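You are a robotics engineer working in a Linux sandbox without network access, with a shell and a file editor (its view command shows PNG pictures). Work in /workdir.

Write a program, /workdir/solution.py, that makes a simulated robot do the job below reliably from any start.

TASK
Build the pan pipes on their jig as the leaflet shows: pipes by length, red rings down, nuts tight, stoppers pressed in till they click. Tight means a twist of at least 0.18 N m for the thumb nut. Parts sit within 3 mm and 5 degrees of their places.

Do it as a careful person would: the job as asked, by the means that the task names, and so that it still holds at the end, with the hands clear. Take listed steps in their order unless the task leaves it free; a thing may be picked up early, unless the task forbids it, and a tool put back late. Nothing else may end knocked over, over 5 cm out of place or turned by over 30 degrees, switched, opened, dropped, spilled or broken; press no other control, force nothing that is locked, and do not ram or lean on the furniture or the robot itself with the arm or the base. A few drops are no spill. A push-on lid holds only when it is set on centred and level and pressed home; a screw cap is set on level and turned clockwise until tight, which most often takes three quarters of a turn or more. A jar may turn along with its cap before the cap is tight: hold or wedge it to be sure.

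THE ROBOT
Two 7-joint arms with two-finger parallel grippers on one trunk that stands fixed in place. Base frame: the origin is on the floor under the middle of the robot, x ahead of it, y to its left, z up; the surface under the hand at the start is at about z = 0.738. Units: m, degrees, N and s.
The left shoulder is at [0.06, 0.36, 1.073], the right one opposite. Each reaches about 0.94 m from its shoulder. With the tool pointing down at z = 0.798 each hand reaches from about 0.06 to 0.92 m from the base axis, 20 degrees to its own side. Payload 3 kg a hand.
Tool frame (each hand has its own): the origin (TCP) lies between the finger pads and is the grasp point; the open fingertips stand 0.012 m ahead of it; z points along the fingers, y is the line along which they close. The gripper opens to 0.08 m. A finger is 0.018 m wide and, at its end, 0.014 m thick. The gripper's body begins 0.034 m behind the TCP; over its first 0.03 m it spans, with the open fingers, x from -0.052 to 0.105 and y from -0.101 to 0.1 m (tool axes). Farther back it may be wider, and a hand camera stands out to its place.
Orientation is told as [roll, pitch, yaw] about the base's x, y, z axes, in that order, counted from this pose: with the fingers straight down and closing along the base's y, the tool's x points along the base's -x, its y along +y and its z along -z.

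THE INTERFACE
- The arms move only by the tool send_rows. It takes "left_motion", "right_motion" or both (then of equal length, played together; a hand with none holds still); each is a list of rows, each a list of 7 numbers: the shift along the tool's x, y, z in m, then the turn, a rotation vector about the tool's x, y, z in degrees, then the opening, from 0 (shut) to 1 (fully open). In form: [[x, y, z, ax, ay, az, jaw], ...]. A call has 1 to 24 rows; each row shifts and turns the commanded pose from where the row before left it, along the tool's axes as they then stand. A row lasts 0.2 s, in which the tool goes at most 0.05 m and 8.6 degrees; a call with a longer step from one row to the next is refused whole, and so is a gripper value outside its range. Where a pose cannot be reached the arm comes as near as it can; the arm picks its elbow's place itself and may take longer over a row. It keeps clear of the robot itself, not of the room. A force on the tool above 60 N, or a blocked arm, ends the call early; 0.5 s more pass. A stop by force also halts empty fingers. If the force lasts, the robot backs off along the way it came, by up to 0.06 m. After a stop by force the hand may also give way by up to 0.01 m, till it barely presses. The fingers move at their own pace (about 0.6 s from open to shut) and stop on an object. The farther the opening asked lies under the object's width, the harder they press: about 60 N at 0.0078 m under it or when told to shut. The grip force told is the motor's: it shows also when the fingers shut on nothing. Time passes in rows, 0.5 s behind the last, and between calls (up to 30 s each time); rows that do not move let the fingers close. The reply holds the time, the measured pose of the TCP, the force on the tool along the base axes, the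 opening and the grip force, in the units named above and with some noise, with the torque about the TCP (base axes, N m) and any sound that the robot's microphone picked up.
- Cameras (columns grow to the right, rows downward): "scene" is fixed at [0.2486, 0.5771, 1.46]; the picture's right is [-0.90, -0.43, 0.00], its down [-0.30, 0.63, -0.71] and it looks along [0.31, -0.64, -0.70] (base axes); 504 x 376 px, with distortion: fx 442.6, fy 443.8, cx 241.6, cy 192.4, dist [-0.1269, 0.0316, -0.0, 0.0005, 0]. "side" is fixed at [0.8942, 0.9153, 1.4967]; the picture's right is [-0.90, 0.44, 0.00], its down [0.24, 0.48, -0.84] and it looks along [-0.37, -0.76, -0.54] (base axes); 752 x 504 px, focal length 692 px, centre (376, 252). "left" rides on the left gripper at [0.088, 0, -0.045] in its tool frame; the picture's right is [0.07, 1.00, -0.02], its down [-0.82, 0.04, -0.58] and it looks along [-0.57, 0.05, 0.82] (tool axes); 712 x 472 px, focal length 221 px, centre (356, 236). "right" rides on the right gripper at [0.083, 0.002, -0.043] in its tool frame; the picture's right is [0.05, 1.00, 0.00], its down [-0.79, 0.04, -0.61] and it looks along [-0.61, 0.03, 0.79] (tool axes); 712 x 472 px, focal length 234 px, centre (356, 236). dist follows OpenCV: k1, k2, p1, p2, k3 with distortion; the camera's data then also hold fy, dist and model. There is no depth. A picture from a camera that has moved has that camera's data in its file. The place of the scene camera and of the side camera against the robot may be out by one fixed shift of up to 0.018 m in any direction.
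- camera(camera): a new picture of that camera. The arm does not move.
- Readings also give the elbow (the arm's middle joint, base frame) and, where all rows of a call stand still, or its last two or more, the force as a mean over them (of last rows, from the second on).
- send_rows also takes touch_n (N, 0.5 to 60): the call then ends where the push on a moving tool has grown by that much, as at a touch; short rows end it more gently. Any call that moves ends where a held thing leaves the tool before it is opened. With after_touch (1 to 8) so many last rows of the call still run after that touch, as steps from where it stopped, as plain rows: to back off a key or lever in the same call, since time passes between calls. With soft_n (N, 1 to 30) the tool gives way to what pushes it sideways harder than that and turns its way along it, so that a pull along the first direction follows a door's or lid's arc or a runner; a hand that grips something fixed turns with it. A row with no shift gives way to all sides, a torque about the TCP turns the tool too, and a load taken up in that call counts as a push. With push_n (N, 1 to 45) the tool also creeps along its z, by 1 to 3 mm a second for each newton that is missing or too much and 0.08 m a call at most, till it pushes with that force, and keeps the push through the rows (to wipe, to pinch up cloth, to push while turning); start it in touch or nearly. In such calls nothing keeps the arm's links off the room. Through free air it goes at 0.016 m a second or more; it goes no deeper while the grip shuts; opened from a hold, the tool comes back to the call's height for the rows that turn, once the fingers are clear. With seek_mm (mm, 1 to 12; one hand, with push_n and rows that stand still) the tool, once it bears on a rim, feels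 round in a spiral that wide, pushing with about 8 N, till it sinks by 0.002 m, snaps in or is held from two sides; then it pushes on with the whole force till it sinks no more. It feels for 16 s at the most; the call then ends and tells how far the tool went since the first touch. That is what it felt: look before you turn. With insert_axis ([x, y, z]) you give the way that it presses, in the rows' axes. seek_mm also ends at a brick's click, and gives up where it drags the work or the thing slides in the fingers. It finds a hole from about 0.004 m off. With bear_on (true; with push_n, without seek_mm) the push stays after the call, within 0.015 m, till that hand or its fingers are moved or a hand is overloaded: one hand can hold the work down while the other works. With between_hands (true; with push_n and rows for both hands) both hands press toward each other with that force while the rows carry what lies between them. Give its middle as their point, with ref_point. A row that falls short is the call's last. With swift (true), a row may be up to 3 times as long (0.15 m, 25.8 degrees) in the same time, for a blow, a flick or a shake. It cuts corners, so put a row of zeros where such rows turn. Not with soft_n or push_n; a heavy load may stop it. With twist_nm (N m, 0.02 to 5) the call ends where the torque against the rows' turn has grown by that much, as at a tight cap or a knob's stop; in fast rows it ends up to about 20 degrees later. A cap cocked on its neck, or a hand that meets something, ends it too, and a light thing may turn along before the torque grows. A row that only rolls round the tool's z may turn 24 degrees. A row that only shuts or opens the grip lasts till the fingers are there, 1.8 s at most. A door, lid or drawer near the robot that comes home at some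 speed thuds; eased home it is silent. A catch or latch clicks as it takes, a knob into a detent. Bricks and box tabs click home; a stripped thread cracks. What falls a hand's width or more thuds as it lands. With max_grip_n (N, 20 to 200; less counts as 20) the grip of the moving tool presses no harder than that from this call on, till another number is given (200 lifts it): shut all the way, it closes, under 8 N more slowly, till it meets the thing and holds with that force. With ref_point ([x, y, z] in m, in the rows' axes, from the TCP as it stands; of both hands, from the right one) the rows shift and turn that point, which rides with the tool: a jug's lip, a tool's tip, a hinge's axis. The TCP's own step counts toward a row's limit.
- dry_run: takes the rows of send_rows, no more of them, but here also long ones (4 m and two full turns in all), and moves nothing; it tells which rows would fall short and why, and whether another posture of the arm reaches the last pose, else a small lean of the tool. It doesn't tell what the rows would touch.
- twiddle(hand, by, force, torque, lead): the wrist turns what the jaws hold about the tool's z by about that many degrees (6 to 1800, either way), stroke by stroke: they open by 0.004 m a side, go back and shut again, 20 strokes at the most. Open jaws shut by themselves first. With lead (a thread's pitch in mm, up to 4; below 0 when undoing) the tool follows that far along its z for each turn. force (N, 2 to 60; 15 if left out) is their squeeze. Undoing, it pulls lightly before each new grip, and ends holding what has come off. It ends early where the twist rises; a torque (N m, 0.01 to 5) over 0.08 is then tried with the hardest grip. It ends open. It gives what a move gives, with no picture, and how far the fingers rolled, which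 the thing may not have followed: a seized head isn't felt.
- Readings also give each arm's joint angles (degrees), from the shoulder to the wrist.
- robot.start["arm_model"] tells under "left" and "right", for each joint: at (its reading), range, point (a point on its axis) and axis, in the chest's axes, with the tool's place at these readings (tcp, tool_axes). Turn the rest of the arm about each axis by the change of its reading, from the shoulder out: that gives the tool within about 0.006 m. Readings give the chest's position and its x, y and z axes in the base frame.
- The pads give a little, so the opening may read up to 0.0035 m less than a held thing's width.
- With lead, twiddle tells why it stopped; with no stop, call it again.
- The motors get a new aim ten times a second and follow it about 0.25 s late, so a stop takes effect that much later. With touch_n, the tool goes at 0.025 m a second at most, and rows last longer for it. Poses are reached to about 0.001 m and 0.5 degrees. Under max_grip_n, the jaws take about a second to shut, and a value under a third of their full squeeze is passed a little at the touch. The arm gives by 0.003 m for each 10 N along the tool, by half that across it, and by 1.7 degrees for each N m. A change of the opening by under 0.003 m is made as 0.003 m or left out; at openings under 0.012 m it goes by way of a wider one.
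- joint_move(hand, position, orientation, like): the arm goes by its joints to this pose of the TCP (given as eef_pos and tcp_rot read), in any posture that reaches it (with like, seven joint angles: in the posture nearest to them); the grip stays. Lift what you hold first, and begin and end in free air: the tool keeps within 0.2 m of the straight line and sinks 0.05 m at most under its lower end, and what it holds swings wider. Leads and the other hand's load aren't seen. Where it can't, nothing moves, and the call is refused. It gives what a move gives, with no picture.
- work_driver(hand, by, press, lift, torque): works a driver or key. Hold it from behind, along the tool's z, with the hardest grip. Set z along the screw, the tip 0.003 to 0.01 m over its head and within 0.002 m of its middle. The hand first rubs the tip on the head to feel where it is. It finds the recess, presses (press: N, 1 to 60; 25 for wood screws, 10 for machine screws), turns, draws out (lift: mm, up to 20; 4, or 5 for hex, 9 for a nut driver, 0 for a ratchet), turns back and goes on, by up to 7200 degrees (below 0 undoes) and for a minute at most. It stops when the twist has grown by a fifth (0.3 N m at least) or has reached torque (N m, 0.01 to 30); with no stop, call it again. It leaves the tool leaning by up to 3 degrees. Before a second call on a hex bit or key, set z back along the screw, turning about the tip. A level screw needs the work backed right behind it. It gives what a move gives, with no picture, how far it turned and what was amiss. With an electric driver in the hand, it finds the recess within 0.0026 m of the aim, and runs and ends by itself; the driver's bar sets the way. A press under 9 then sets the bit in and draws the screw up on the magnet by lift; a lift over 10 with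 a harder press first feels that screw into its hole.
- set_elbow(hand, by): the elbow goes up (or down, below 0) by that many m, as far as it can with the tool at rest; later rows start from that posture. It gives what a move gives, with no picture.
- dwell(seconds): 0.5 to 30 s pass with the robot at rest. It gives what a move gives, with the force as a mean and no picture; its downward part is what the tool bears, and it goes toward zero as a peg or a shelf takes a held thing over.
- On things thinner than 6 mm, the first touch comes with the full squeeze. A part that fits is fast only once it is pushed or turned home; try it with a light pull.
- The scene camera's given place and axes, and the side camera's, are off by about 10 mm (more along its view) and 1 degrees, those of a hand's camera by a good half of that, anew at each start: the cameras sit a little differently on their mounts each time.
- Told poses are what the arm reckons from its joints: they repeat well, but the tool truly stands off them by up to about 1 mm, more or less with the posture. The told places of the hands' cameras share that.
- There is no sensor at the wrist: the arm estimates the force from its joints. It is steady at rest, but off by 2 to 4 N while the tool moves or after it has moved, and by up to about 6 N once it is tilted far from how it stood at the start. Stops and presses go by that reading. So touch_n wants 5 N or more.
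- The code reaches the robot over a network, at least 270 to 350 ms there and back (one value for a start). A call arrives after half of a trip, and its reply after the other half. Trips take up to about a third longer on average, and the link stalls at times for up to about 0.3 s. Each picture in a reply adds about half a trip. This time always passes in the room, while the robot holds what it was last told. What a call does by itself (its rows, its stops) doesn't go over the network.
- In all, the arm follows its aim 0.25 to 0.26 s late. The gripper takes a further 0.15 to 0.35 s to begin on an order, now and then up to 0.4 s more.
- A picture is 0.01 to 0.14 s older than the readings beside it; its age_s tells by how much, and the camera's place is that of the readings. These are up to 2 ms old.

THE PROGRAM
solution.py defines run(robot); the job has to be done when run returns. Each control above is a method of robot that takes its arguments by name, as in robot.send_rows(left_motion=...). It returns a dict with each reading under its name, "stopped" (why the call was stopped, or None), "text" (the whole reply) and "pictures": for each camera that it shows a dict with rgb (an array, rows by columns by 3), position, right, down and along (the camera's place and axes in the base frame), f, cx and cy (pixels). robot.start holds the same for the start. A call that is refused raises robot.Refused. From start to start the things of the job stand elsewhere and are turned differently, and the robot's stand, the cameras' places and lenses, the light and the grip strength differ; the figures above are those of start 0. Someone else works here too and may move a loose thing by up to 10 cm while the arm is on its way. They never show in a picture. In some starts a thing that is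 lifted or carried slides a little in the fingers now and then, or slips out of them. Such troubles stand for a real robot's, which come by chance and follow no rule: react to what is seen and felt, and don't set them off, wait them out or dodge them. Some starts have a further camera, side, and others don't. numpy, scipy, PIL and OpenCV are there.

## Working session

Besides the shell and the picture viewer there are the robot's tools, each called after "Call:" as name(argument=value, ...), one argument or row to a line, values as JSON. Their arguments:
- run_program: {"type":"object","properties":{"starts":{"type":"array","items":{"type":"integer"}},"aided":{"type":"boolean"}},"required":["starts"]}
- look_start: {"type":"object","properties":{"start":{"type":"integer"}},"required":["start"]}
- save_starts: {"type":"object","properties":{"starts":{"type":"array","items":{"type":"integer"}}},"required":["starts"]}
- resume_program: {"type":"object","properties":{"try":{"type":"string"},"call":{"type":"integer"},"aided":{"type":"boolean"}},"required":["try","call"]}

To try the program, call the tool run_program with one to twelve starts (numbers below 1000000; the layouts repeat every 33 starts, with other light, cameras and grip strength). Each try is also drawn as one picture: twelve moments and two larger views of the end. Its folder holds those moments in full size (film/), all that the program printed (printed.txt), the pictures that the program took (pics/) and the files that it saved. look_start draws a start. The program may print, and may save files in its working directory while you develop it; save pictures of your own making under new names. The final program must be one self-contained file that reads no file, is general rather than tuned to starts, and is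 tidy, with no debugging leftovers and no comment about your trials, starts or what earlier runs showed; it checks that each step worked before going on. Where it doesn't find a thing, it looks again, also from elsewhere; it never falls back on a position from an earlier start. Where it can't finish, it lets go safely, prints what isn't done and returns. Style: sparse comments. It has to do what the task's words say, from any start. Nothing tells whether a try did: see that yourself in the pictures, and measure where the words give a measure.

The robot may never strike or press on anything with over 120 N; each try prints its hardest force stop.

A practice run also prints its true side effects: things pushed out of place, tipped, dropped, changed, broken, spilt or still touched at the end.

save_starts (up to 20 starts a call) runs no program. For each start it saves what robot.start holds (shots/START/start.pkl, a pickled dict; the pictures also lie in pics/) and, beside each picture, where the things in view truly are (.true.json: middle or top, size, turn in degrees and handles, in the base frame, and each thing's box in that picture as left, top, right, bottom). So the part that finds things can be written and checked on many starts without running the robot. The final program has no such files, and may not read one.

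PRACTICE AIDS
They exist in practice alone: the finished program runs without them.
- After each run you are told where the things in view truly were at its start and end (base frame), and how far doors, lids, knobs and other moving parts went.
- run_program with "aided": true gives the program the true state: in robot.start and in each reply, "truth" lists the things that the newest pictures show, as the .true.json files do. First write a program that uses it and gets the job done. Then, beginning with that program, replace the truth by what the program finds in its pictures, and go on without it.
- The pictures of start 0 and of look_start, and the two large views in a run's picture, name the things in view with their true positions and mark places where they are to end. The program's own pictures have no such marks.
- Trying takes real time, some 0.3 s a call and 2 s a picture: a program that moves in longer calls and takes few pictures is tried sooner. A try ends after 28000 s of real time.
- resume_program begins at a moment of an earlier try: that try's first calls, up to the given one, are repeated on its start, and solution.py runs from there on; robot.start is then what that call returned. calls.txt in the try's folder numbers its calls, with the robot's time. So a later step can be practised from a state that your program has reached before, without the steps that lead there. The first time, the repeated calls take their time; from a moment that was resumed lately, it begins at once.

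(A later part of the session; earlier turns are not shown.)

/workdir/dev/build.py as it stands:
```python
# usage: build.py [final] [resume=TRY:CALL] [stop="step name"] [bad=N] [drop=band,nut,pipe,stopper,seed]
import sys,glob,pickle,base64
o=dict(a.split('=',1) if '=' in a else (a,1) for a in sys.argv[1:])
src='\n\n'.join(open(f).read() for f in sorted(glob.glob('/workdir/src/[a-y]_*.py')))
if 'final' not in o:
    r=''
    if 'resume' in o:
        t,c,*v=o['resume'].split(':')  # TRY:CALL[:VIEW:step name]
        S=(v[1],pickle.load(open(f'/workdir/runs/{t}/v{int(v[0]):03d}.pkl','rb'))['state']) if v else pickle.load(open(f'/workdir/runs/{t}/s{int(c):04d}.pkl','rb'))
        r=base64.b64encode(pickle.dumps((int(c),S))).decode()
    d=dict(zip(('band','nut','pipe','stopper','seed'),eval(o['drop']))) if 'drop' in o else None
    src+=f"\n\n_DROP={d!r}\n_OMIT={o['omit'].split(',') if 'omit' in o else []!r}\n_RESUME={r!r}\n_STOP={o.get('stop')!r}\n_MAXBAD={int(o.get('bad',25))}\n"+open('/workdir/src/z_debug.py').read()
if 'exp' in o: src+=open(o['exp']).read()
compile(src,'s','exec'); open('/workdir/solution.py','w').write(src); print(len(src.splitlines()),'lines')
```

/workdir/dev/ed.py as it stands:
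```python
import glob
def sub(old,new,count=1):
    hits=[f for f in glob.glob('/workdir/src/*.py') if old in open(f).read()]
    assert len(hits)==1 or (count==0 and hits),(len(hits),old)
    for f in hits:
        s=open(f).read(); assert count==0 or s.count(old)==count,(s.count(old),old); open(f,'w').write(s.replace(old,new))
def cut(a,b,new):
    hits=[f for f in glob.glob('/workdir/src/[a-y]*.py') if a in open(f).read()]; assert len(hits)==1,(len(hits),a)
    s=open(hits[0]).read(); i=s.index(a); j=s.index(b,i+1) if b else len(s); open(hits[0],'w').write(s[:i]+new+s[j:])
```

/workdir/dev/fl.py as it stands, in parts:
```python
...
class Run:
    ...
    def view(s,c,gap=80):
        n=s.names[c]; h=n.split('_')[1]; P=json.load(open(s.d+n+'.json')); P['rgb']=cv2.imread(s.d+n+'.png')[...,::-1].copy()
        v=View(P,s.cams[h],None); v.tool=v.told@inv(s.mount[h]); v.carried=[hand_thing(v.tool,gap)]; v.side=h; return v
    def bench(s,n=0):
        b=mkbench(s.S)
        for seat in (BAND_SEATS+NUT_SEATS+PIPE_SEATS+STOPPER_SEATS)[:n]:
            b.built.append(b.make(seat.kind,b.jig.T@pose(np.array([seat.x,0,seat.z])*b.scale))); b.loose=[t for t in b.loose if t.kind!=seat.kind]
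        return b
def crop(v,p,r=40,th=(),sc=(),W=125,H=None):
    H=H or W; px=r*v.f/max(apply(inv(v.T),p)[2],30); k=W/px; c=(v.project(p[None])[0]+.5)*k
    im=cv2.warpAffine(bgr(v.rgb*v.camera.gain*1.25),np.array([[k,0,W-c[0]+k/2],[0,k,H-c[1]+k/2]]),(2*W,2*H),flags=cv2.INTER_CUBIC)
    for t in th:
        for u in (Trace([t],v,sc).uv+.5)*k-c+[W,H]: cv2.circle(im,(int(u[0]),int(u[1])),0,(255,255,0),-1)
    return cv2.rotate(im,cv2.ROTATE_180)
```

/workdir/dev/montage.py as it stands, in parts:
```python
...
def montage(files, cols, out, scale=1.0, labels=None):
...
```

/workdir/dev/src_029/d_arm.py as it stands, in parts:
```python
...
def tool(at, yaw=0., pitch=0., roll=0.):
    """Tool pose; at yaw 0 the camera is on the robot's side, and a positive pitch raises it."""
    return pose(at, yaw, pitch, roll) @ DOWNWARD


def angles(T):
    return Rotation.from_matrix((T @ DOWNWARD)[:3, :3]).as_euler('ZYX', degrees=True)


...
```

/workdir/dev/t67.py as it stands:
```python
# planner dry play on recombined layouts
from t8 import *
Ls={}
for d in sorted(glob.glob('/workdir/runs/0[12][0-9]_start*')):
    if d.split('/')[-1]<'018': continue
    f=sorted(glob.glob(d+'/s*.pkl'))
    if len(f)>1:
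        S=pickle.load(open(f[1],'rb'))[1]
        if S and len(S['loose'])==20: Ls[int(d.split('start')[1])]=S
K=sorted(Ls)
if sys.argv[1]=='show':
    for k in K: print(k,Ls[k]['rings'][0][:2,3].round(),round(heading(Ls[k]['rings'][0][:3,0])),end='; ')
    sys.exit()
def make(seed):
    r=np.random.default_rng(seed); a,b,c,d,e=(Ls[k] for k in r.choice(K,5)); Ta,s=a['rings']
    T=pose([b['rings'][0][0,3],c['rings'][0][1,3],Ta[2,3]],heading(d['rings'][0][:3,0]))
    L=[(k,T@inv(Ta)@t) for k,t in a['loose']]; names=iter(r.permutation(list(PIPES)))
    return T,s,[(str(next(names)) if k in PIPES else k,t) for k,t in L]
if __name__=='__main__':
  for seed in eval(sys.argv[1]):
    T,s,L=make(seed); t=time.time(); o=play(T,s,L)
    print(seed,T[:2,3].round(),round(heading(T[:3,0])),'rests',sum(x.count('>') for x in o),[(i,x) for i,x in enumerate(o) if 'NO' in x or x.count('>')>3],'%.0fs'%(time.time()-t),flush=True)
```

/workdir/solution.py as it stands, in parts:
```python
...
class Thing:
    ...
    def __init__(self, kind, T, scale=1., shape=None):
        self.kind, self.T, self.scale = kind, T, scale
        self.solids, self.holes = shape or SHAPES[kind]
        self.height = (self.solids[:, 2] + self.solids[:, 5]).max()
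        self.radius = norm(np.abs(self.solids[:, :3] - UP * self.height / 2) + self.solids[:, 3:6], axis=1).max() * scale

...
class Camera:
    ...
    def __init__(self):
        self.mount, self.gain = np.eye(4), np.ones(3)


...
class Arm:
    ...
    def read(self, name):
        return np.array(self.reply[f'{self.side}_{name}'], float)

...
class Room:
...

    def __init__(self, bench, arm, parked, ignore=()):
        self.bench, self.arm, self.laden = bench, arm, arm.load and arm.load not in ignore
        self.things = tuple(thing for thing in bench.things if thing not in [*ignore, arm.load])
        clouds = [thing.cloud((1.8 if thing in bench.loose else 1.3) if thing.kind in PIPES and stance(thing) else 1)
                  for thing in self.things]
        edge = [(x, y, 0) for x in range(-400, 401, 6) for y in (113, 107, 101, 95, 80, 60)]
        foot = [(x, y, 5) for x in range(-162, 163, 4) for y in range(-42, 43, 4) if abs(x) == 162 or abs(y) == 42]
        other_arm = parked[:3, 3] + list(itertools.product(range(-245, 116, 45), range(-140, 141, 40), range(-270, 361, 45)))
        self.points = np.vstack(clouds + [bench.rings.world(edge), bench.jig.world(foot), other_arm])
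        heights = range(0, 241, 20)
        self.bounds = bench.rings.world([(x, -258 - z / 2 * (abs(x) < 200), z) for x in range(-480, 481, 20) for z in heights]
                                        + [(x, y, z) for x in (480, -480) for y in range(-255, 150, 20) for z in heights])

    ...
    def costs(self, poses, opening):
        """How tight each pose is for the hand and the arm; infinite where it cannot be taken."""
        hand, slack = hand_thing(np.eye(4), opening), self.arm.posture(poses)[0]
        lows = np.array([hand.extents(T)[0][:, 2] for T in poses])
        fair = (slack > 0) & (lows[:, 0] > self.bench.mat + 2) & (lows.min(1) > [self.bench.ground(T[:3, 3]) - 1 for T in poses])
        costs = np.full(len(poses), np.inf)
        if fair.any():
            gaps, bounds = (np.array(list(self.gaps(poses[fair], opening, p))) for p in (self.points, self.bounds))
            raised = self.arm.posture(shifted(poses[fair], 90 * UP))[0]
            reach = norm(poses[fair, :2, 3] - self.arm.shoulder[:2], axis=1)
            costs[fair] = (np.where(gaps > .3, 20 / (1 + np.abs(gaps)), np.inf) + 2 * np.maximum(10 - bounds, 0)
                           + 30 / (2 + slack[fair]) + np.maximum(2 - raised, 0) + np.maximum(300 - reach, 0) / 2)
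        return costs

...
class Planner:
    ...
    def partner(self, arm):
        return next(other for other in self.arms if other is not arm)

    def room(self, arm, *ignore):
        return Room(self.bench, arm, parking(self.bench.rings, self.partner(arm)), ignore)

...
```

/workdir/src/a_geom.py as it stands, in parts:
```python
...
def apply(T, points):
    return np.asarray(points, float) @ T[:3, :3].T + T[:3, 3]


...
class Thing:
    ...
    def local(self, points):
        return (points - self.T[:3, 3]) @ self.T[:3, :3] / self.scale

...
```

```bash
cd /workdir/dev; export OMP_NUM_THREADS=1; cat > e63.py <<'E'
from ed import *
sub('''    def __init__(self, bench, arm, parked, ignore=()):
        self.bench, self.arm, self.laden = bench, arm, arm.load and arm.load not in ignore
''','''    def __init__(self, bench, arm, parked, ignore, least_gap):
        self.bench, self.arm, self.least_gap, self.laden = bench, arm, least_gap, arm.load and arm.load not in ignore
''')
sub('''np.where(gaps > .3, 20 / (1 + np.abs(gaps)), np.inf) + 2 * np.maximum(10 - bounds, 0)
                           + 30 / (2 + slack[fair]) + np.maximum(2 - raised, 0) + np.maximum(300 - reach, 0) / 2)''',
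'''np.where(gaps > self.least_gap, 20 / (1 + np.maximum(gaps, 0)) - 5 * np.minimum(gaps, 0), np.inf)
                           + 2 * np.maximum(10 - bounds, 0) + 30 / (2 + slack[fair]) + np.maximum(2 - raised, 0)
                           + np.maximum(300 - reach, 0) / 2)''')
sub('''self.partner(arm)), ignore)''','''self.partner(arm)), ignore, .3 - self.whim / 12)''')
E
python3 e63.py; python3 build.py final; cp -r ../src src_030; python3 -c "import ast;ast.parse(open('../solution.py').read())"; wc -l ../solution.py; timeout 500 python3 t67.py "range(0,2)" | tail
```

```text
1836 lines
1836 ../solution.py
0 [ 598. -194.] 90 rests 4 [] 51s
1 [ 610. -155.] 76 rests 6 [] 47s
```

Call:
run_program(
  starts=[56,58,63,61,38,39,41,42,44,46,31,32],
)

```text
start 56: the program ran to its end; ended at 1360 s after 625 calls; force stops 0; side effects: none; picture: runs/031_start56/film.png
truly, at the start (base frame, m): post band middle [0.558, 0.122, 0.775], turned -81.0 degrees; plain band middle [0.605, -0.235, 0.75], turned -71.0 degrees; cane pipe middle [0.759, -0.354, 0.841], turned -163.0 degrees; cane pipe middle [0.752, 0.277, 0.83], turned -21.0 degrees; cane pipe middle [0.855, -0.349, 0.821], turned 116.0 degrees; cane pipe middle [0.763, 0.246, 0.807], turned 17.0 degrees; cane pipe middle [0.753, -0.277, 0.801], turned 130.0 degrees; cane pipe middle [0.677, 0.223, 0.79], turned -4.0 degrees; cane pipe middle [0.847, -0.265, 0.785], turned 34.0 degrees; cane pipe middle [0.689, 0.292, 0.78], turned -110.0 degrees; thumb nut middle [0.619, 0.202, 0.746], turned 18.0 degrees; thumb nut middle [0.68, -0.294, 0.746], turned 48.0 degrees; pipe stopper middle [0.594, 0.168, 0.748], turned 91.0 degrees; pipe stopper middle [0.664, 0.107, 0.748], turned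 72.0 degrees; pipe stopper middle [0.63, 0.056, 0.751], turned 76.0 degrees; pipe stopper middle [0.654, -0.009, 0.751], turned -53.0 degrees
truly, at the end (base frame, m): post band middle [0.76, -0.018, 0.801], turned -81.0 degrees; plain band middle [0.76, -0.019, 0.811], turned -81.0 degrees; cane pipe middle [0.759, -0.354, 0.841], turned -163.0 degrees; cane pipe middle [0.752, 0.277, 0.83], turned -21.0 degrees; cane pipe middle [0.855, -0.349, 0.821], turned 116.0 degrees; cane pipe middle [0.763, 0.246, 0.807], turned 17.0 degrees; cane pipe middle [0.753, -0.277, 0.801], turned 130.0 degrees; cane pipe middle [0.677, 0.223, 0.79], turned -4.0 degrees; cane pipe middle [0.847, -0.265, 0.785], turned 34.0 degrees; cane pipe middle [0.689, 0.292, 0.78], turned -110.0 degrees; thumb nut middle [0.666, -0.241, 0.751], turned -33.0 degrees; thumb nut middle [0.588, 0.123, 0.746], turned -140.0 degrees; pipe stopper middle [0.594, 0.168, 0.748], turned 91.0 degrees; pipe stopper middle [0.664, 0.107, 0.748], turned 72.0 degrees; pipe stopper middle [0.63, 0.056, 0.751], turned 76.0 degrees; pipe stopper middle [0.654, -0.009, 0.751], turned -53.0 degrees
fit the right nut: the nut is not held as planned
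fit the right nut: the nut slipped out of the fingers
fit the right nut: the nut slipped out of the fingers
fit the right nut: the nut is not held as planned
fit the right nut: the nut is not held as planned
fit the right nut: the nut is not held as planned
fit the right nut: the nut is not held as planned
fit the right nut: the nut is not held as planned
fit the right nut: the nut is not held as planned
fit the right nut: the nut is not held as planned
fit the right nut: the nut is not held as planned
fit the right nut: the nut is not held as planned
fit the right nut: the nut slipped out of the fingers
fit the right nut: the nut is not held as planned
Not done: fit the right nut; fit the left nut; fit the pipe 1; fit the pipe 2; fit the pipe 3; fit the pipe 4; fit the pipe 5; fit the pipe 6; fit the pipe 7; fit the pipe 8; fit the stopper of pipe 1; fit the stopper of pipe 2; fit the stopper of pipe 3; fit the stopper of pipe 4; fit the stopper of pipe 5; fit the stopper of pipe 6; fit the stopper of pipe 7; fit the stopper of pipe 8

start 58: the program ran to its end; ended at 2340 s after 1233 calls; force stops 0; side effects: none; picture: runs/031_start58/film.png
truly, at the start (base frame, m): post band middle [0.476, 0.161, 0.781], turned -67.0 degrees; plain band middle [0.551, -0.153, 0.762], turned 102.0 degrees; cane pipe middle [0.803, -0.189, 0.849], turned 19.0 degrees; cane pipe middle [0.644, 0.362, 0.838], turned -2.0 degrees; cane pipe middle [0.682, 0.291, 0.829], turned -97.0 degrees; cane pipe middle [0.717, -0.213, 0.815], turned 169.0 degrees; cane pipe middle [0.805, -0.222, 0.809], turned -67.0 degrees; cane pipe middle [0.609, 0.264, 0.799], turned 156.0 degrees; cane pipe middle [0.721, -0.278, 0.793], turned -101.0 degrees; cane pipe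 middle [0.587, 0.358, 0.789], turned -118.0 degrees; thumb nut middle [0.577, 0.307, 0.755], turned 86.0 degrees; thumb nut middle [0.611, -0.181, 0.755], turned -8.0 degrees; pipe stopper middle [0.536, 0.167, 0.757], turned 163.0 degrees; pipe stopper middle [0.585, 0.161, 0.76], turned -96.0 degrees; pipe stopper middle [0.585, 0.096, 0.76], turned 63.0 degrees; pipe stopper middle [0.619, 0.086, 0.757], turned -166.0 degrees
truly, at the end (base frame, m): post band middle [0.699, 0.049, 0.809], turned -78.0 degrees; plain band middle [0.699, 0.049, 0.819], turned 102.0 degrees; cane pipe middle [0.682, 0.126, 0.87], turned 35.0 degrees; cane pipe middle [0.687, 0.104, 0.859], turned 87.0 degrees; cane pipe middle [0.692, 0.082, 0.85], turned -7.0 degrees; cane pipe middle [0.697, 0.06, 0.836], turned 169.0 degrees; cane pipe middle [0.702, 0.037, 0.83], turned 22.0 degrees; cane pipe middle [0.707, 0.015, 0.82], turned 102.0 degrees; cane pipe middle [0.711, -0.007, 0.814], turned -101.0 degrees; cane pipe middle [0.716, -0.029, 0.81], turned -5.0 degrees; thumb nut middle [0.672, 0.175, 0.831], turned 139.0 degrees; thumb nut middle [0.726, -0.078, 0.831], turned 3.0 degrees; pipe stopper middle [0.702, 0.037, 0.891], turned -70.0 degrees; pipe stopper middle [0.697, 0.06, 0.905], turned 8.0 degrees; pipe stopper middle [0.682, 0.126, 0.971], turned 79.0 degrees; pipe stopper middle [0.707, 0.015, 0.871], turned -68.0 degrees
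The pan pipes are built.

start 63: the program ran to its end; ended at 1963 s after 1022 calls; force stops 0; side effects: none; picture: runs/031_start63/film.png
truly, at the start (base frame, m): post band middle [0.552, 0.009, 0.775], turned 89.0 degrees; plain band middle [0.506, -0.309, 0.755], turned -101.0 degrees; cane pipe middle [0.8, 0.142, 0.844], turned -50.0 degrees; cane pipe middle [0.726, -0.445, 0.832], turned 10.0 degrees; cane pipe middle [0.69, -0.518, 0.823], turned -122.0 degrees; cane pipe middle [0.822, 0.072, 0.81], turned 54.0 degrees; cane pipe middle [0.719, 0.165, 0.803], turned -82.0 degrees; cane pipe middle [0.609, -0.472, 0.793], turned 42.0 degrees; cane pipe middle [0.623, -0.425, 0.787], turned 167.0 degrees; cane pipe middle [0.726, 0.08, 0.782], turned -56.0 degrees; thumb nut middle [0.657, 0.109, 0.748], turned -92.0 degrees; thumb nut middle [0.557, -0.414, 0.748], turned -47.0 degrees; pipe stopper middle [0.631, 0.035, 0.75], turned 133.0 degrees; pipe stopper middle [0.673, -0.012, 0.75], turned -89.0 degrees; pipe stopper middle [0.601, -0.081, 0.75], turned -135.0 degrees; pipe stopper middle [0.645, -0.126, 0.75], turned 160.0 degrees
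truly, at the end (base frame, m): post band middle [0.715, -0.176, 0.803], turned 79.0 degrees; plain band middle [0.715, -0.176, 0.813], turned -101.0 degrees; cane pipe middle [0.731, -0.096, 0.865], turned -64.0 degrees; cane pipe middle [0.727, -0.118, 0.854], turned 78.0 degrees; cane pipe middle [0.722, -0.141, 0.845], turned -90.0 degrees; cane pipe middle [0.718, -0.165, 0.831], turned 128.0 degrees; cane pipe middle [0.713, -0.187, 0.824], turned -36.0 degrees; cane pipe middle [0.709, -0.21, 0.814], turned 43.0 degrees; cane pipe middle [0.704, -0.234, 0.808], turned 167.0 degrees; cane pipe middle [0.699, -0.256, 0.804], turned -43.0 degrees; thumb nut middle [0.69, -0.306, 0.826], turned 50.0 degrees; thumb nut middle [0.741, -0.046, 0.826], turned -176.0 degrees; pipe stopper middle [0.727, -0.118, 0.946], turned -87.0 degrees; pipe stopper middle [0.722, -0.141, 0.928], turned -110.0 degrees; pipe stopper middle [0.731, -0.096, 0.969], turned -110.0 degrees; pipe stopper middle [0.709, -0.21, 0.867], turned -106.0 degrees
fit the stopper of pipe 5: the stopper slipped out of the fingers
The pan pipes are built.

start 61: the program ran to its end; ended at 2103 s after 1060 calls; force stops 0; side effects: none; picture: runs/031_start61/film.png
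truly, at the start (base frame, m): post band middle [0.544, 0.244, 0.786], turned 95.0 degrees; plain band middle [0.571, -0.103, 0.761], turned 90.0 degrees; cane pipe middle [0.63, 0.399, 0.852], turned 160.0 degrees; cane pipe middle [0.739, -0.163, 0.841], turned 67.0 degrees; cane pipe middle [0.712, 0.421, 0.832], turned 39.0 degrees; cane pipe middle [0.825, -0.251, 0.818], turned 53.0 degrees; cane pipe middle [0.763, 0.335, 0.811], turned -141.0 degrees; cane pipe middle [0.84, -0.169, 0.801], turned -16.0 degrees; cane pipe middle [0.675, 0.336, 0.795], turned 137.0 degrees; cane pipe middle [0.734, -0.236, 0.791], turned 138.0 degrees; thumb nut middle [0.603, 0.336, 0.756], turned 116.0 degrees; thumb nut middle [0.69, -0.196, 0.756], turned -97.0 degrees; pipe stopper middle [0.619, 0.274, 0.758], turned 160.0 degrees; pipe stopper middle [0.589, 0.185, 0.758], turned 164.0 degrees; pipe stopper middle [0.611, 0.127, 0.761], turned 66.0 degrees; pipe stopper middle [0.651, 0.111, 0.761], turned 43.0 degrees
truly, at the end (base frame, m): post band middle [0.746, 0.085, 0.811], turned 98.0 degrees; plain band middle [0.746, 0.084, 0.822], turned 98.0 degrees; cane pipe middle [0.735, 0.166, 0.874], turned 163.0 degrees; cane pipe middle [0.738, 0.143, 0.862], turned 128.0 degrees; cane pipe middle [0.741, 0.12, 0.853], turned 84.0 degrees; cane pipe middle [0.744, 0.096, 0.84], turned 83.0 degrees; cane pipe middle [0.748, 0.073, 0.833], turned -65.0 degrees; cane pipe middle [0.751, 0.05, 0.823], turned 72.0 degrees; cane pipe middle [0.754, 0.027, 0.817], turned -152.0 degrees; cane pipe middle [0.757, 0.003, 0.812], turned -117.0 degrees; thumb nut middle [0.727, 0.216, 0.834], turned 83.0 degrees; thumb nut middle [0.764, -0.047, 0.834], turned -72.0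 degrees; pipe stopper middle [0.748, 0.073, 0.896], turned -105.0 degrees; pipe stopper middle [0.754, 0.027, 0.864], turned -86.0 degrees; pipe stopper middle [0.735, 0.166, 0.978], turned 24.0 degrees; pipe stopper middle [0.738, 0.143, 0.955], turned 137.0 degrees
fit the stopper of pipe 3: the grip missed the stopper
The pan pipes are built.

start 38: the program ran to its end; ended at 1968 s after 1017 calls; force stops 0; side effects: none; picture: runs/031_start38/film.png
truly, at the start (base frame, m): post band middle [0.498, 0.189, 0.79], turned -94.0 degrees; plain band middle [0.456, -0.139, 0.765], turned 68.0 degrees; cane pipe middle [0.736, 0.262, 0.855], turned -70.0 degrees; cane pipe middle [0.695, 0.332, 0.844], turned -112.0 degrees; cane pipe middle [0.698, -0.231, 0.835], turned 171.0 degrees; cane pipe middle [0.675, -0.319, 0.822], turned -99.0 degrees; cane pipe middle [0.655, 0.28, 0.815], turned 149.0 degrees; cane pipe middle [0.591, -0.312, 0.805], turned -129.0 degrees; cane pipe middle [0.599, -0.235, 0.8], turned 2.0 degrees; cane pipe middle [0.631, 0.335, 0.795], turned -19.0 degrees; thumb nut middle [0.588, 0.295, 0.761], turned 62.0 degrees; thumb nut middle [0.545, -0.285, 0.761], turned -174.0 degrees; pipe stopper middle [0.546, 0.2, 0.763], turned -152.0 degrees; pipe stopper middle [0.556, 0.162, 0.763], turned -156.0 degrees; pipe stopper middle [0.529, 0.062, 0.763], turned -134.0 degrees; pipe stopper middle [0.568, 0.06, 0.766], turned -74.0 degrees
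truly, at the end (base frame, m): post band middle [0.662, 0.011, 0.815], turned -94.0 degrees; plain band middle [0.663, 0.011, 0.826], turned 86.0 degrees; cane pipe middle [0.669, 0.09, 0.876], turned -70.0 degrees; cane pipe middle [0.667, 0.067, 0.865], turned -36.0 degrees; cane pipe middle [0.666, 0.044, 0.856], turned -98.0 degrees; cane pipe middle [0.664, 0.022, 0.843], turned -86.0 degrees; cane pipe middle [0.662, -0.001, 0.836], turned 179.0 degrees; cane pipe middle [0.66, -0.024, 0.826], turned -115.0 degrees; cane pipe middle [0.659, -0.047, 0.821], turned 2.0 degrees; cane pipe middle [0.657, -0.069, 0.816], turned 60.0 degrees; thumb nut middle [0.653, -0.119, 0.838], turned -102.0 degrees; thumb nut middle [0.672, 0.14, 0.838], turned -109.0 degrees; pipe stopper middle [0.659, -0.047, 0.867], turned -85.0 degrees; pipe stopper middle [0.664, 0.022, 0.911], turned 130.0 degrees; pipe stopper middle [0.66, -0.024, 0.878], turned -85.0 degrees; pipe stopper middle [0.667, 0.067, 0.956], turned 17.0 degrees
The pan pipes are built.

start 39: the program ran to its end; ended at 2056 s after 1045 calls; force stops 0; side effects: none; picture: runs/031_start39/film.png
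truly, at the start (base frame, m): post band middle [0.54, 0.062, 0.771], turned 83.0 degrees; plain band middle [0.54, -0.262, 0.75], turned 75.0 degrees; cane pipe middle [0.791, 0.16, 0.838], turned 144.0 degrees; cane pipe middle [0.744, -0.4, 0.827], turned 177.0 degrees; cane pipe middle [0.701, 0.196, 0.819], turned -3.0 degrees; cane pipe middle [0.772, -0.347, 0.805], turned -135.0 degrees; cane pipe middle [0.706, -0.327, 0.799], turned 113.0 degrees; cane pipe middle [0.76, 0.237, 0.789], turned 110.0 degrees; cane pipe middle [0.702, -0.389, 0.784], turned 161.0 degrees; cane pipe middle [0.721, 0.151, 0.779], turned -19.0 degrees; thumb nut middle [0.65, 0.179, 0.746], turned 30.0 degrees; thumb nut middle [0.613, -0.387, 0.746], turned -58.0 degrees; pipe stopper middle [0.674, 0.126, 0.748], turned -14.0 degrees; pipe stopper middle [0.612, 0.097, 0.748], turned 31.0 degrees; pipe stopper middle [0.663, -0.019, 0.748], turned 8.0 degrees; pipe stopper middle [0.64, -0.088, 0.751], turned 90.0 degrees
truly, at the end (base frame, m): post band middle [0.732, -0.093, 0.799], turned 90.0 degrees; plain band middle [0.732, -0.092, 0.809], turned 90.0 degrees; cane pipe middle [0.733, -0.014, 0.859], turned 143.0 degrees; cane pipe middle [0.733, -0.036, 0.848], turned -92.0 degrees; cane pipe middle [0.732, -0.059, 0.839], turned 36.0 degrees; cane pipe middle [0.732, -0.081, 0.826], turned -106.0 degrees; cane pipe middle [0.732, -0.104, 0.82], turned 111.0 degrees; cane pipe middle [0.732, -0.126, 0.81], turned -163.0 degrees; cane pipe middle [0.733, -0.149, 0.804], turned 161.0 degrees; cane pipe middle [0.732, -0.171, 0.8], turned 18.0 degrees; thumb nut middle [0.733, 0.034, 0.821], turned 122.0 degrees; thumb nut middle [0.731, -0.22, 0.821], turned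 -78.0 degrees; pipe stopper middle [0.732, -0.126, 0.86], turned -79.0 degrees; pipe stopper middle [0.732, -0.081, 0.893], turned -83.0 degrees; pipe stopper middle [0.732, -0.104, 0.88], turned -117.0 degrees; pipe stopper middle [0.733, -0.036, 0.937], turned -173.0 degrees
fit the stopper of pipe 2: the grip missed the stopper
The pan pipes are built.

start 41: the program ran to its end; ended at 1983 s after 1040 calls; force stops 0; side effects: none; picture: runs/031_start41/film.png
truly, at the start (base frame, m): post band middle [0.439, 0.058, 0.776], turned -95.0 degrees; plain band middle [0.407, -0.29, 0.753], turned -95.0 degrees; cane pipe middle [0.662, 0.1, 0.843], turned 56.0 degrees; cane pipe middle [0.647, -0.453, 0.832], turned -96.0 degrees; cane pipe middle [0.652, 0.197, 0.822], turned 95.0 degrees; cane pipe middle [0.564, -0.439, 0.808], turned -28.0 degrees; cane pipe middle [0.612, -0.395, 0.801], turned 65.0 degrees; cane pipe middle [0.604, 0.118, 0.791], turned -144.0 degrees; cane pipe middle [0.586, 0.209, 0.785], turned -115.0 degrees; cane pipe middle [0.541, -0.38, 0.781], turned 47.0 degrees; thumb nut middle [0.553, 0.065, 0.745], turned -62.0 degrees; thumb nut middle [0.522, -0.409, 0.745], turned -29.0 degrees; pipe stopper middle [0.516, 0.051, 0.751], turned 23.0 degrees; pipe stopper middle [0.537, -0.014, 0.747], turned 157.0 degrees; pipe stopper middle [0.497, -0.029, 0.747], turned 104.0 degrees; pipe stopper middle [0.507, -0.077, 0.75], turned -14.0 degrees
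truly, at the end (base frame, m): post band middle [0.607, -0.134, 0.801], turned -95.0 degrees; plain band middle [0.607, -0.134, 0.812], turned -95.0 degrees; cane pipe middle [0.615, -0.051, 0.865], turned 56.0 degrees; cane pipe middle [0.612, -0.074, 0.854], turned -36.0 degrees; cane pipe middle [0.61, -0.098, 0.844], turned 123.0 degrees; cane pipe middle [0.608, -0.122, 0.83], turned 50.0 degrees; cane pipe middle [0.606, -0.146, 0.823], turned 64.0 degrees; cane pipe middle [0.604, -0.17, 0.813], turned -137.0 degrees; cane pipe middle [0.603, -0.193, 0.807], turned -60.0 degrees; cane pipe middle [0.599, -0.217, 0.802], turned 60.0 degrees; thumb nut middle [0.595, -0.269, 0.825], turned 50.0 degrees; thumb nut middle [0.62, 0.001, 0.825], turned -8.0 degrees; pipe stopper middle [0.615, -0.051, 0.972], turned 23.0 degrees; pipe stopper middle [0.604, -0.17, 0.867], turned -73.0 degrees; pipe stopper middle [0.599, -0.217, 0.846], turned -104.0 degrees; pipe stopper middle [0.606, -0.146, 0.888], turned 31.0 degrees
fit the post band: the post band slipped out of the fingers
fit the pipe 4: the pipe 4 slipped out of the fingers
fit the stopper of pipe 6: the grip missed the stopper
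The pan pipes are built.

start 42: the program ran to its end; ended at 907 s after 407 calls; force stops 0; side effects: none; picture: runs/031_start42/film.png
truly, at the start (base frame, m): post band middle [0.481, 0.152, 0.791], turned -94.0 degrees; plain band middle [0.451, -0.181, 0.769], turned 88.0 degrees; cane pipe middle [0.683, -0.293, 0.857], turned -8.0 degrees; cane pipe middle [0.592, -0.331, 0.846], turned 10.0 degrees; cane pipe middle [0.588, -0.282, 0.837], turned -79.0 degrees; cane pipe middle [0.724, 0.232, 0.823], turned 26.0 degrees; cane pipe middle [0.694, 0.27, 0.816], turned -159.0 degrees; cane pipe middle [0.646, -0.351, 0.806], turned 83.0 degrees; cane pipe middle [0.614, 0.308, 0.8], turned -105.0 degrees; cane pipe middle [0.627, 0.225, 0.796], turned -87.0 degrees; thumb nut middle [0.526, 0.224, 0.761], turned -21.0 degrees; thumb nut middle [0.404, -0.233, 0.756], turned 63.0 degrees; pipe stopper middle [0.602, 0.176, 0.764], turned 123.0 degrees; pipe stopper middle [0.505, 0.133, 0.764], turned -44.0 degrees; pipe stopper middle [0.515, 0.029, 0.764], turned 82.0 degrees; pipe stopper middle [0.576, -0.004, 0.764], turned -147.0 degrees
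truly, at the end (base frame, m): post band middle [0.648, -0.03, 0.816], turned -94.0 degrees; plain band middle [0.648, -0.03, 0.827], turned 86.0 degrees; cane pipe middle [0.683, -0.293, 0.857], turned -8.0 degrees; cane pipe middle [0.592, -0.331, 0.846], turned 10.0 degrees; cane pipe middle [0.588, -0.282, 0.837], turned -79.0 degrees; cane pipe middle [0.724, 0.232, 0.823], turned 26.0 degrees; cane pipe middle [0.694, 0.27, 0.816], turned -159.0 degrees; cane pipe middle [0.646, -0.351, 0.806], turned 83.0 degrees; cane pipe middle [0.614, 0.308, 0.8], turned -105.0 degrees; cane pipe middle [0.627, 0.225, 0.796], turned -87.0 degrees; thumb nut middle [0.639, -0.162, 0.839], turned 10.0 degrees; thumb nut middle [0.404, -0.233, 0.756], turned 63.0 degrees; pipe stopper middle [0.602, 0.176, 0.764], turned 123.0 degrees; pipe stopper middle [0.505, 0.133, 0.764], turned -44.0 degrees; pipe stopper middle [0.515, 0.029, 0.764], turned 82.0 degrees; pipe stopper middle [0.576, -0.004, 0.764], turned -147.0 degrees
fit the left nut: no nut is within reach
fit the left nut: no nut is within reach
fit the left nut: no nut is within reach
fit the left nut: no nut is within reach
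fit the left nut: no nut is within reach
fit the left nut: no nut is within reach
fit the left nut: no nut is within reach
fit the left nut: no nut is within reach
fit the left nut: no nut is within reach
fit the left nut: no nut is within reach
fit the left nut: no nut is within reach
Not done: fit the left nut; fit the pipe 1; fit the pipe 2; fit the pipe 3; fit the pipe 4; fit the pipe 5; fit the pipe 6; fit the pipe 7; fit the pipe 8; fit the stopper of pipe 1; fit the stopper of pipe 2; fit the stopper of pipe 3; fit the stopper of pipe 4; fit the stopper of pipe 5; fit the stopper of pipe 6; fit the stopper of pipe 7; fit the stopper of pipe 8

start 44: the program ran to its end; ended at 1826 s after 987 calls; force stops 0; side effects: none; picture: runs/031_start44/film.png
truly, at the start (base frame, m): post band middle [0.489, 0.079, 0.786], turned 82.0 degrees; plain band middle [0.505, -0.265, 0.765], turned 105.0 degrees; cane pipe middle [0.735, -0.288, 0.855], turned 159.0 degrees; cane pipe middle [0.71, 0.195, 0.844], turned 117.0 degrees; cane pipe middle [0.742, -0.388, 0.835], turned -21.0 degrees; cane pipe middle [0.647, 0.251, 0.821], turned -179.0 degrees; cane pipe middle [0.594, 0.261, 0.814], turned 105.0 degrees; cane pipe middle [0.61, 0.167, 0.804], turned -148.0 degrees; cane pipe middle [0.666, -0.394, 0.799], turned -79.0 degrees; cane pipe middle [0.662, -0.313, 0.794], turned 79.0 degrees; thumb nut middle [0.559, 0.215, 0.76], turned 40.0 degrees; thumb nut middle [0.575, -0.373, 0.76], turned 145.0 degrees; pipe stopper middle [0.589, 0.075, 0.762], turned 31.0 degrees; pipe stopper middle [0.559, 0.046, 0.765], turned 102.0 degrees; pipe stopper middle [0.522, -0.021, 0.762], turned -86.0 degrees; pipe stopper middle [0.6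, -0.061, 0.762], turned 123.0 degrees
truly, at the end (base frame, m): post band middle [0.675, -0.064, 0.814], turned 96.0 degrees; plain band middle [0.674, -0.064, 0.825], turned 96.0 degrees; cane pipe middle [0.665, 0.016, 0.876], turned -171.0 degrees; cane pipe middle [0.668, -0.006, 0.865], turned 176.0 degrees; cane pipe middle [0.67, -0.029, 0.856], turned -21.0 degrees; cane pipe middle [0.673, -0.052, 0.842], turned -119.0 degrees; cane pipe middle [0.675, -0.075, 0.836], turned 134.0 degrees; cane pipe middle [0.678, -0.098, 0.826], turned -127.0 degrees; cane pipe middle [0.68, -0.121, 0.82], turned -82.0 degrees; cane pipe middle [0.683, -0.143, 0.815], turned 78.0 degrees; thumb nut middle [0.66, 0.066, 0.837], turned -24.0 degrees; thumb nut middle [0.689, -0.194, 0.837], turned -98.0 degrees; pipe stopper middle [0.678, -0.098, 0.877], turned -77.0 degrees; pipe stopper middle [0.665, 0.016, 0.978], turned 103.0 degrees; pipe stopper middle [0.675, -0.075, 0.898], turned -62.0 degrees; pipe stopper middle [0.683, -0.143, 0.857], turned -101.0 degrees
The pan pipes are built.

start 46: the program ran to its end; ended at 2011 s after 1030 calls; force stops 0; side effects: none; picture: runs/031_start46/film.png
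truly, at the start (base frame, m): post band middle [0.557, -0.026, 0.783], turned 80.0 degrees; plain band middle [0.489, -0.357, 0.757], turned 74.0 degrees; cane pipe middle [0.741, -0.482, 0.851], turned 89.0 degrees; cane pipe middle [0.796, 0.088, 0.839], turned -83.0 degrees; cane pipe middle [0.71, 0.064, 0.83], turned 29.0 degrees; cane pipe middle [0.723, -0.527, 0.816], turned -16.0 degrees; cane pipe middle [0.796, 0.05, 0.809], turned 33.0 degrees; cane pipe middle [0.724, 0.143, 0.798], turned 91.0 degrees; cane pipe middle [0.647, -0.518, 0.793], turned 118.0 degrees; cane pipe middle [0.657, -0.452, 0.788], turned 12.0 degrees; thumb nut middle [0.624, 0.116, 0.753], turned -170.0 degrees; thumb nut middle [0.602, -0.44, 0.753], turned 39.0 degrees; pipe stopper middle [0.639, 0.008, 0.755], turned 3.0 degrees; pipe stopper middle [0.589, -0.075, 0.755], turned 160.0 degrees; pipe stopper middle [0.511, -0.086, 0.755], turned 169.0 degrees; pipe stopper middle [0.613, -0.169, 0.758], turned 36.0 degrees
truly, at the end (base frame, m): post band middle [0.716, -0.208, 0.809], turned 82.0 degrees; plain band middle [0.716, -0.208, 0.82], turned 82.0 degrees; cane pipe middle [0.727, -0.125, 0.873], turned 50.0 degrees; cane pipe middle [0.723, -0.149, 0.861], turned -54.0 degrees; cane pipe middle [0.72, -0.173, 0.852], turned 29.0 degrees; cane pipe middle [0.717, -0.197, 0.838], turned -2.0 degrees; cane pipe middle [0.713, -0.22, 0.831], turned 93.0 degrees; cane pipe middle [0.711, -0.244, 0.82], turned 132.0 degrees; cane pipe middle [0.708, -0.268, 0.815], turned 118.0 degrees; cane pipe middle [0.705, -0.291, 0.81], turned 8.0 degrees; thumb nut middle [0.698, -0.342, 0.832], turned 172.0 degrees; thumb nut middle [0.734, -0.073, 0.832], turned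 102.0 degrees; pipe stopper middle [0.708, -0.268, 0.863], turned -107.0 degrees; pipe stopper middle [0.711, -0.244, 0.874], turned -92.0 degrees; pipe stopper middle [0.713, -0.22, 0.895], turned -89.0 degrees; pipe stopper middle [0.72, -0.173, 0.937], turned 92.0 degrees
fit the plain band: the plain band slipped out of the fingers
The pan pipes are built.

start 31: the program ran to its end; ended at 2622 s after 1335 calls; force stops 0; side effects: none; picture: runs/031_start31/film.png
truly, at the start (base frame, m): post band middle [0.451, 0.144, 0.784], turned 86.0 degrees; plain band middle [0.502, -0.209, 0.761], turned -81.0 degrees; cane pipe middle [0.729, -0.247, 0.852], turned 37.0 degrees; cane pipe middle [0.653, -0.255, 0.84], turned 69.0 degrees; cane pipe middle [0.656, 0.245, 0.831], turned 100.0 degrees; cane pipe middle [0.615, 0.315, 0.817], turned -176.0 degrees; cane pipe middle [0.739, -0.337, 0.81], turned 162.0 degrees; cane pipe middle [0.558, 0.324, 0.8], turned -87.0 degrees; cane pipe middle [0.589, 0.257, 0.794], turned -107.0 degrees; cane pipe middle [0.658, -0.355, 0.789], turned 9.0 degrees; thumb nut middle [0.531, 0.239, 0.754], turned 100.0 degrees; thumb nut middle [0.617, -0.305, 0.754], turned -38.0 degrees; pipe stopper middle [0.554, 0.155, 0.756], turned -154.0 degrees; pipe stopper middle [0.551, 0.112, 0.756], turned 58.0 degrees; pipe stopper middle [0.561, 0.073, 0.756], turned 111.0 degrees; pipe stopper middle [0.536, -0.021, 0.756], turned -162.0 degrees
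truly, at the end (base frame, m): post band middle [0.66, -0.009, 0.81], turned 99.0 degrees; plain band middle [0.66, -0.01, 0.821], turned -81.0 degrees; cane pipe middle [0.647, 0.073, 0.874], turned 154.0 degrees; cane pipe middle [0.651, 0.049, 0.862], turned 142.0 degrees; cane pipe middle [0.654, 0.026, 0.853], turned 165.0 degrees; cane pipe middle [0.658, 0.002, 0.839], turned -129.0 degrees; cane pipe middle [0.662, -0.022, 0.832], turned 162.0 degrees; cane pipe middle [0.665, -0.045, 0.822], turned 16.0 degrees; cane pipe middle [0.668, -0.069, 0.816], turned -80.0 degrees; cane pipe middle [0.672, -0.093, 0.811], turned 9.0 degrees; thumb nut middle [0.639, 0.125, 0.834], turned 179.0 degrees; thumb nut middle [0.68, -0.143, 0.834], turned -139.0 degrees; pipe stopper middle [0.658, 0.002, 0.91], turned -76.0 degrees; pipe stopper middle [0.665, -0.045, 0.876], turned -52.0 degrees; pipe stopper middle [0.668, -0.069, 0.864], turned -90.0 degrees; pipe stopper middle [0.662, -0.022, 0.896], turned -90.0 degrees
fit the pipe 1: the right arm fell short
fit the pipe 6: no free way for the right arm
fit the pipe 6: no free way for the right arm
fit the pipe 6: no free way for the right arm
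fit the pipe 6: no free way for the right arm
fit the stopper of pipe 3: the stopper slipped out of the fingers
The pan pipes are built.

start 32: the program ran to its end; ended at 2215 s after 1114 calls; force stops 0; side effects: none; picture: runs/031_start32/film.png
truly, at the start (base frame, m): post band middle [0.363, 0.214, 0.775], turned 88.0 degrees; plain band middle [0.434, -0.112, 0.757], turned -80.0 degrees; cane pipe middle [0.5, 0.31, 0.842], turned 129.0 degrees; cane pipe middle [0.545, 0.41, 0.831], turned 160.0 degrees; cane pipe middle [0.666, -0.196, 0.823], turned 140.0 degrees; cane pipe middle [0.594, -0.25, 0.81], turned -73.0 degrees; cane pipe middle [0.604, 0.322, 0.803], turned -111.0 degrees; cane pipe middle [0.569, -0.166, 0.793], turned -42.0 degrees; cane pipe middle [0.502, 0.368, 0.788], turned 134.0 degrees; cane pipe middle [0.65, -0.14, 0.783], turned -113.0 degrees; thumb nut middle [0.458, 0.336, 0.75], turned -134.0 degrees; thumb nut middle [0.542, -0.214, 0.75], turned -169.0 degrees; pipe stopper middle [0.416, 0.237, 0.752], turned 106.0 degrees; pipe stopper middle [0.484, 0.19, 0.752], turned 119.0 degrees; pipe stopper middle [0.435, 0.143, 0.752], turned -103.0 degrees; pipe stopper middle [0.434, 0.104, 0.752], turned 89.0 degrees
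truly, at the end (base frame, m): post band middle [0.58, 0.081, 0.803], turned 101.0 degrees; plain band middle [0.58, 0.082, 0.813], turned -79.0 degrees; cane pipe middle [0.566, 0.159, 0.863], turned 137.0 degrees; cane pipe middle [0.57, 0.137, 0.852], turned -102.0 degrees; cane pipe middle [0.574, 0.115, 0.843], turned -116.0 degrees; cane pipe middle [0.578, 0.093, 0.83], turned -101.0 degrees; cane pipe middle [0.582, 0.071, 0.824], turned -52.0 degrees; cane pipe middle [0.586, 0.048, 0.814], turned -43.0 degrees; cane pipe middle [0.591, 0.027, 0.808], turned -131.0 degrees; cane pipe middle [0.595, 0.004, 0.804], turned -118.0 degrees; thumb nut middle [0.556, 0.207, 0.825], turned -51.0 degrees; thumb nut middle [0.604, -0.044, 0.825], turned 17.0 degrees; pipe stopper middle [0.574, 0.115, 0.924], turned -68.0 degrees; pipe stopper middle [0.582, 0.071, 0.884], turned -103.0 degrees; pipe stopper middle [0.578, 0.093, 0.897], turned -71.0 degrees; pipe stopper middle [0.57, 0.137, 0.941], turned -69.0 degrees
fit the stopper of pipe 8: no stopper is within reach
The pan pipes are built.
```

```bash
cd /workdir/runs/031_start56; ls; ls pics | grep png | tr '\n' ' ' | sed 's/.png//g' | cut -c1-1500; echo; sed -n '105,175p' calls.txt | cut -c1-110
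```

```text
calls.txt
film
film.png
pics
printed.txt
solution.py
000_left 000_right 000_scene 000_side 006_right 009_right 011_right 014_right 017_right 019_right 022_right 024_right 027_right 032_left 035_left 038_left 041_left 043_left 046_left 048_left 051_left 059_right 062_right 074_right 077_right 082_right 085_right 089_right 092_right 102_right 105_right 110_right 113_right 117_right 120_right 130_right 150_right 153_right 172_right 176_right 179_right 195_right 198_right 216_right 219_right 222_right 232_right 248_right 251_right 255_right 258_right 261_right 264_right 267_right 274_left 277_left 280_left 288_right 291_right 301_right 318_right 321_right 331_right 348_right 351_right 360_right 376_right 379_right 383_right 386_right 389_right 392_right 395_right 402_left 405_left 408_left 416_right 420_right 429_right 447_right 450_right 459_right 476_right 479_right 489_right 504_right 507_right 511_right 514_right 517_right 520_right 523_right 529_left 532_left 535_left 543_right 546_right 555_right 572_right 575_right 584_right 601_right 604_right 620_right 623_right 627_right 630_right 633_right 636_right 651_right 654_right 664_right 

105 237.2 s send_rows
106 237.5 s camera
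107 239.4 s send_rows
108 241.9 s send_rows
109 242.4 s dry_run
110 248.1 s send_rows
111 251.2 s send_rows
112 254.0 s send_rows
113 255.7 s send_rows
114 257.5 s send_rows
115 259.2 s send_rows
116 259.6 s dry_run
117 265.2 s send_rows
118 266.3 s send_rows
119 268.5 s joint_move
120 269.0 s dry_run
121 274.7 s send_rows
122 276.4 s send_rows
123 276.7 s camera
124 277.6 s dry_run
125 280.1 s send_rows
126 280.5 s camera
127 282.4 s send_rows
128 283.5 s send_rows
129 286.8 s send_rows
130 289.0 s send_rows
131 290.8 s send_rows
132 291.2 s dry_run
133 296.9 s send_rows
134 298.6 s send_rows
135 300.3 s send_rows
136 302.0 s send_rows
137 302.4 s dry_run
138 307.9 s send_rows
139 310.2 s joint_move
140 310.6 s dry_run
141 316.3 s send_rows
142 316.6 s camera
143 318.6 s dry_run
144 324.2 s send_rows
145 325.9 s send_rows
146 326.2 s camera
147 327.3 s dry_run
148 329.8 s send_rows
149 330.2 s camera
150 332.1 s send_rows
151 333.2 s send_rows
152 336.4 s send_rows
153 339.0 s send_rows
154 340.6 s send_rows
155 341.0 s dry_run
156 346.7 s send_rows
157 352.0 s send_rows
158 355.1 s send_rows
159 356.7 s send_rows
160 358.6 s send_rows
161 359.1 s dry_run
162 362.8 s send_rows
163 363.1 s camera
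164 363.9 s dry_run
165 366.4 s send_rows
166 366.7 s camera
167 368.6 s send_rows
168 369.6 s send_rows
169 372.9 s send_rows
170 374.9 s send_rows
171 376.6 s send_rows
172 377.0 s dry_run
173 378.9 s send_rows
174 380.5 s send_rows
175 382.2 s send_rows
```

View /workdir/runs/031_start56/film.png

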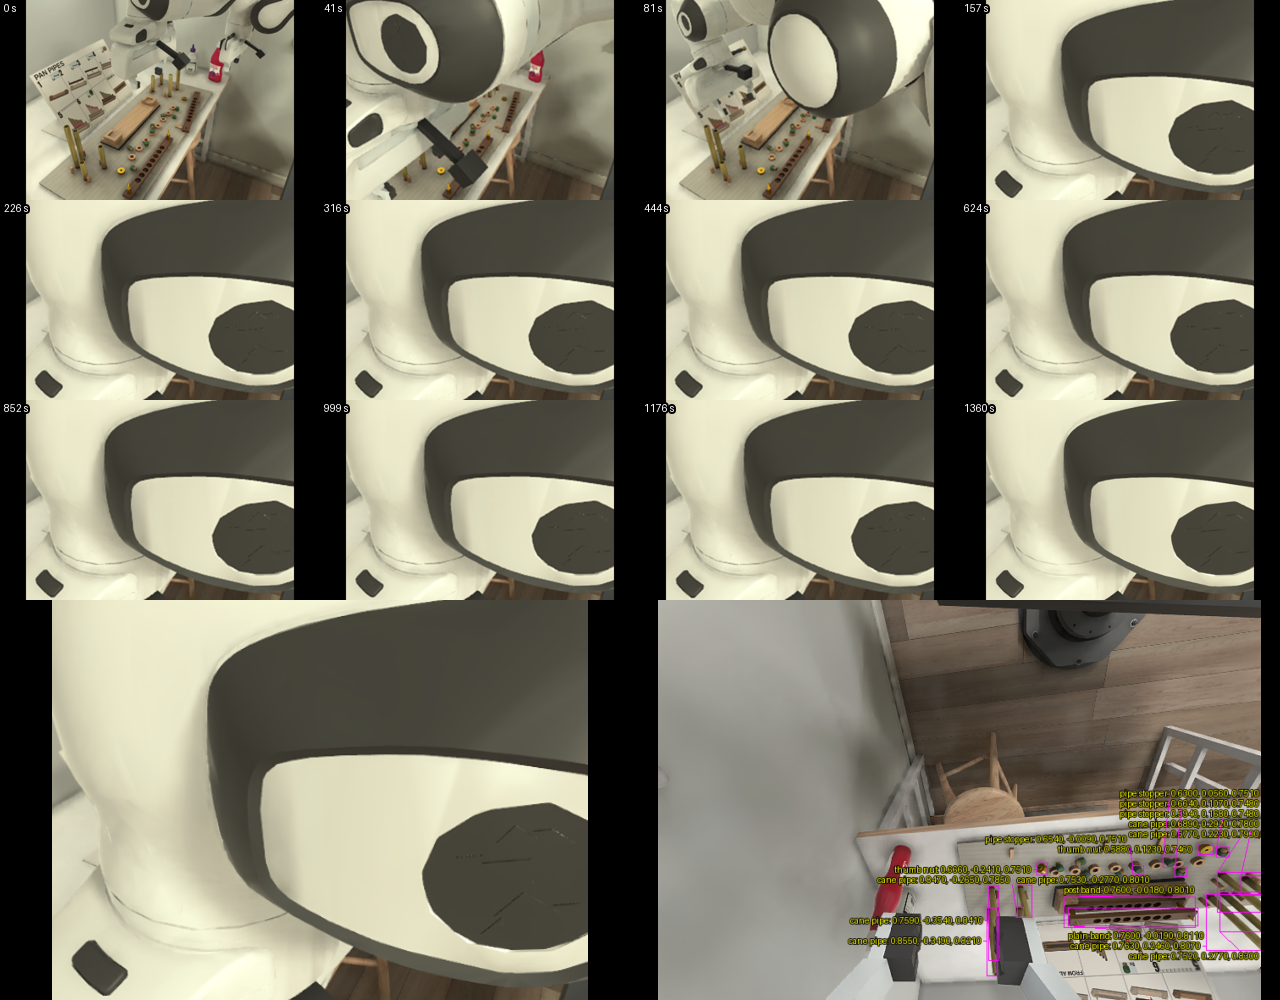

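```bash
cd /workdir/dev; export OMP_NUM_THREADS=1; cat > t83.py <<'E'
from fl import *
r=Run('031_start56'); b=r.bench(2); ims=[]
for c in (120,130,153,179,198,222,232,291,301,321,331,351,360,420,429,450,459,479,489,546,555,584,604,664):
    v=r.view(c,24); p=apply(v.tool,[0,0,14 if c in (130,232,301,331,360,429,459,489,555,584,664) else 30]); ims.append(crop(v,p,35,W=105)); print(len(ims)-1,c,b.rings.local(v.tool[:3,3]).round(),angles(v.tool).round())
montage(ims,6,'m.png')
E
python3 t83.py
```

```text
cal 8 0.11
cal 8 0.1
missing []
0 120 [-263.   26.   37.] [-21.  -0.   0.]
1 130 [-177.  -86.  168.] [165.   0.  -0.]
2 153 [-264.   24.   37.] [-21.  -0.   0.]
3 179 [230.   3.  37.] [ 39. -20.  -0.]
4 198 [-227.   50.   37.] [ 9. -0. -0.]
5 222 [-225.   45.   37.] [9. 0. 0.]
6 232 [-178.  -88.  168.] [165.  -0.   0.]
7 291 [-224.   47.   37.] [-6.  0. -0.]
8 301 [-178.  -89.  168.] [165.  -0.  -0.]
9 321 [-222.   48.   38.] [-21.   0.  -0.]
10 331 [ -77. -132.  168.] [165.  -0.   0.]
11 351 [-226.   45.   37.] [ 9. -0.  0.]
12 360 [ -77. -132.  167.] [165.  -0.   0.]
13 420 [-211.   35.   37.] [-156.   -0.    0.]
14 429 [ -77. -133.  168.] [165.  -0.   0.]
15 450 [-227.   43.   38.] [ 9. -0.  0.]
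16 459 [-177.  -89.  169.] [165.  -0.   0.]
17 479 [-227.   42.   37.] [ 9. -0.  0.]
18 489 [-177.  -88.  168.] [165.  -0.  -0.]
19 546 [-227.   44.   38.] [-6.  0.  0.]
20 555 [-178.  -88.  167.] [165.  -0.   0.]
21 584 [-177.  -89.  169.] [165.   0.   0.]
22 604 [-227.   43.   38.] [-6.  0. -0.]
23 664 [-178.  -87.  168.] [165.   0.   0.]
```

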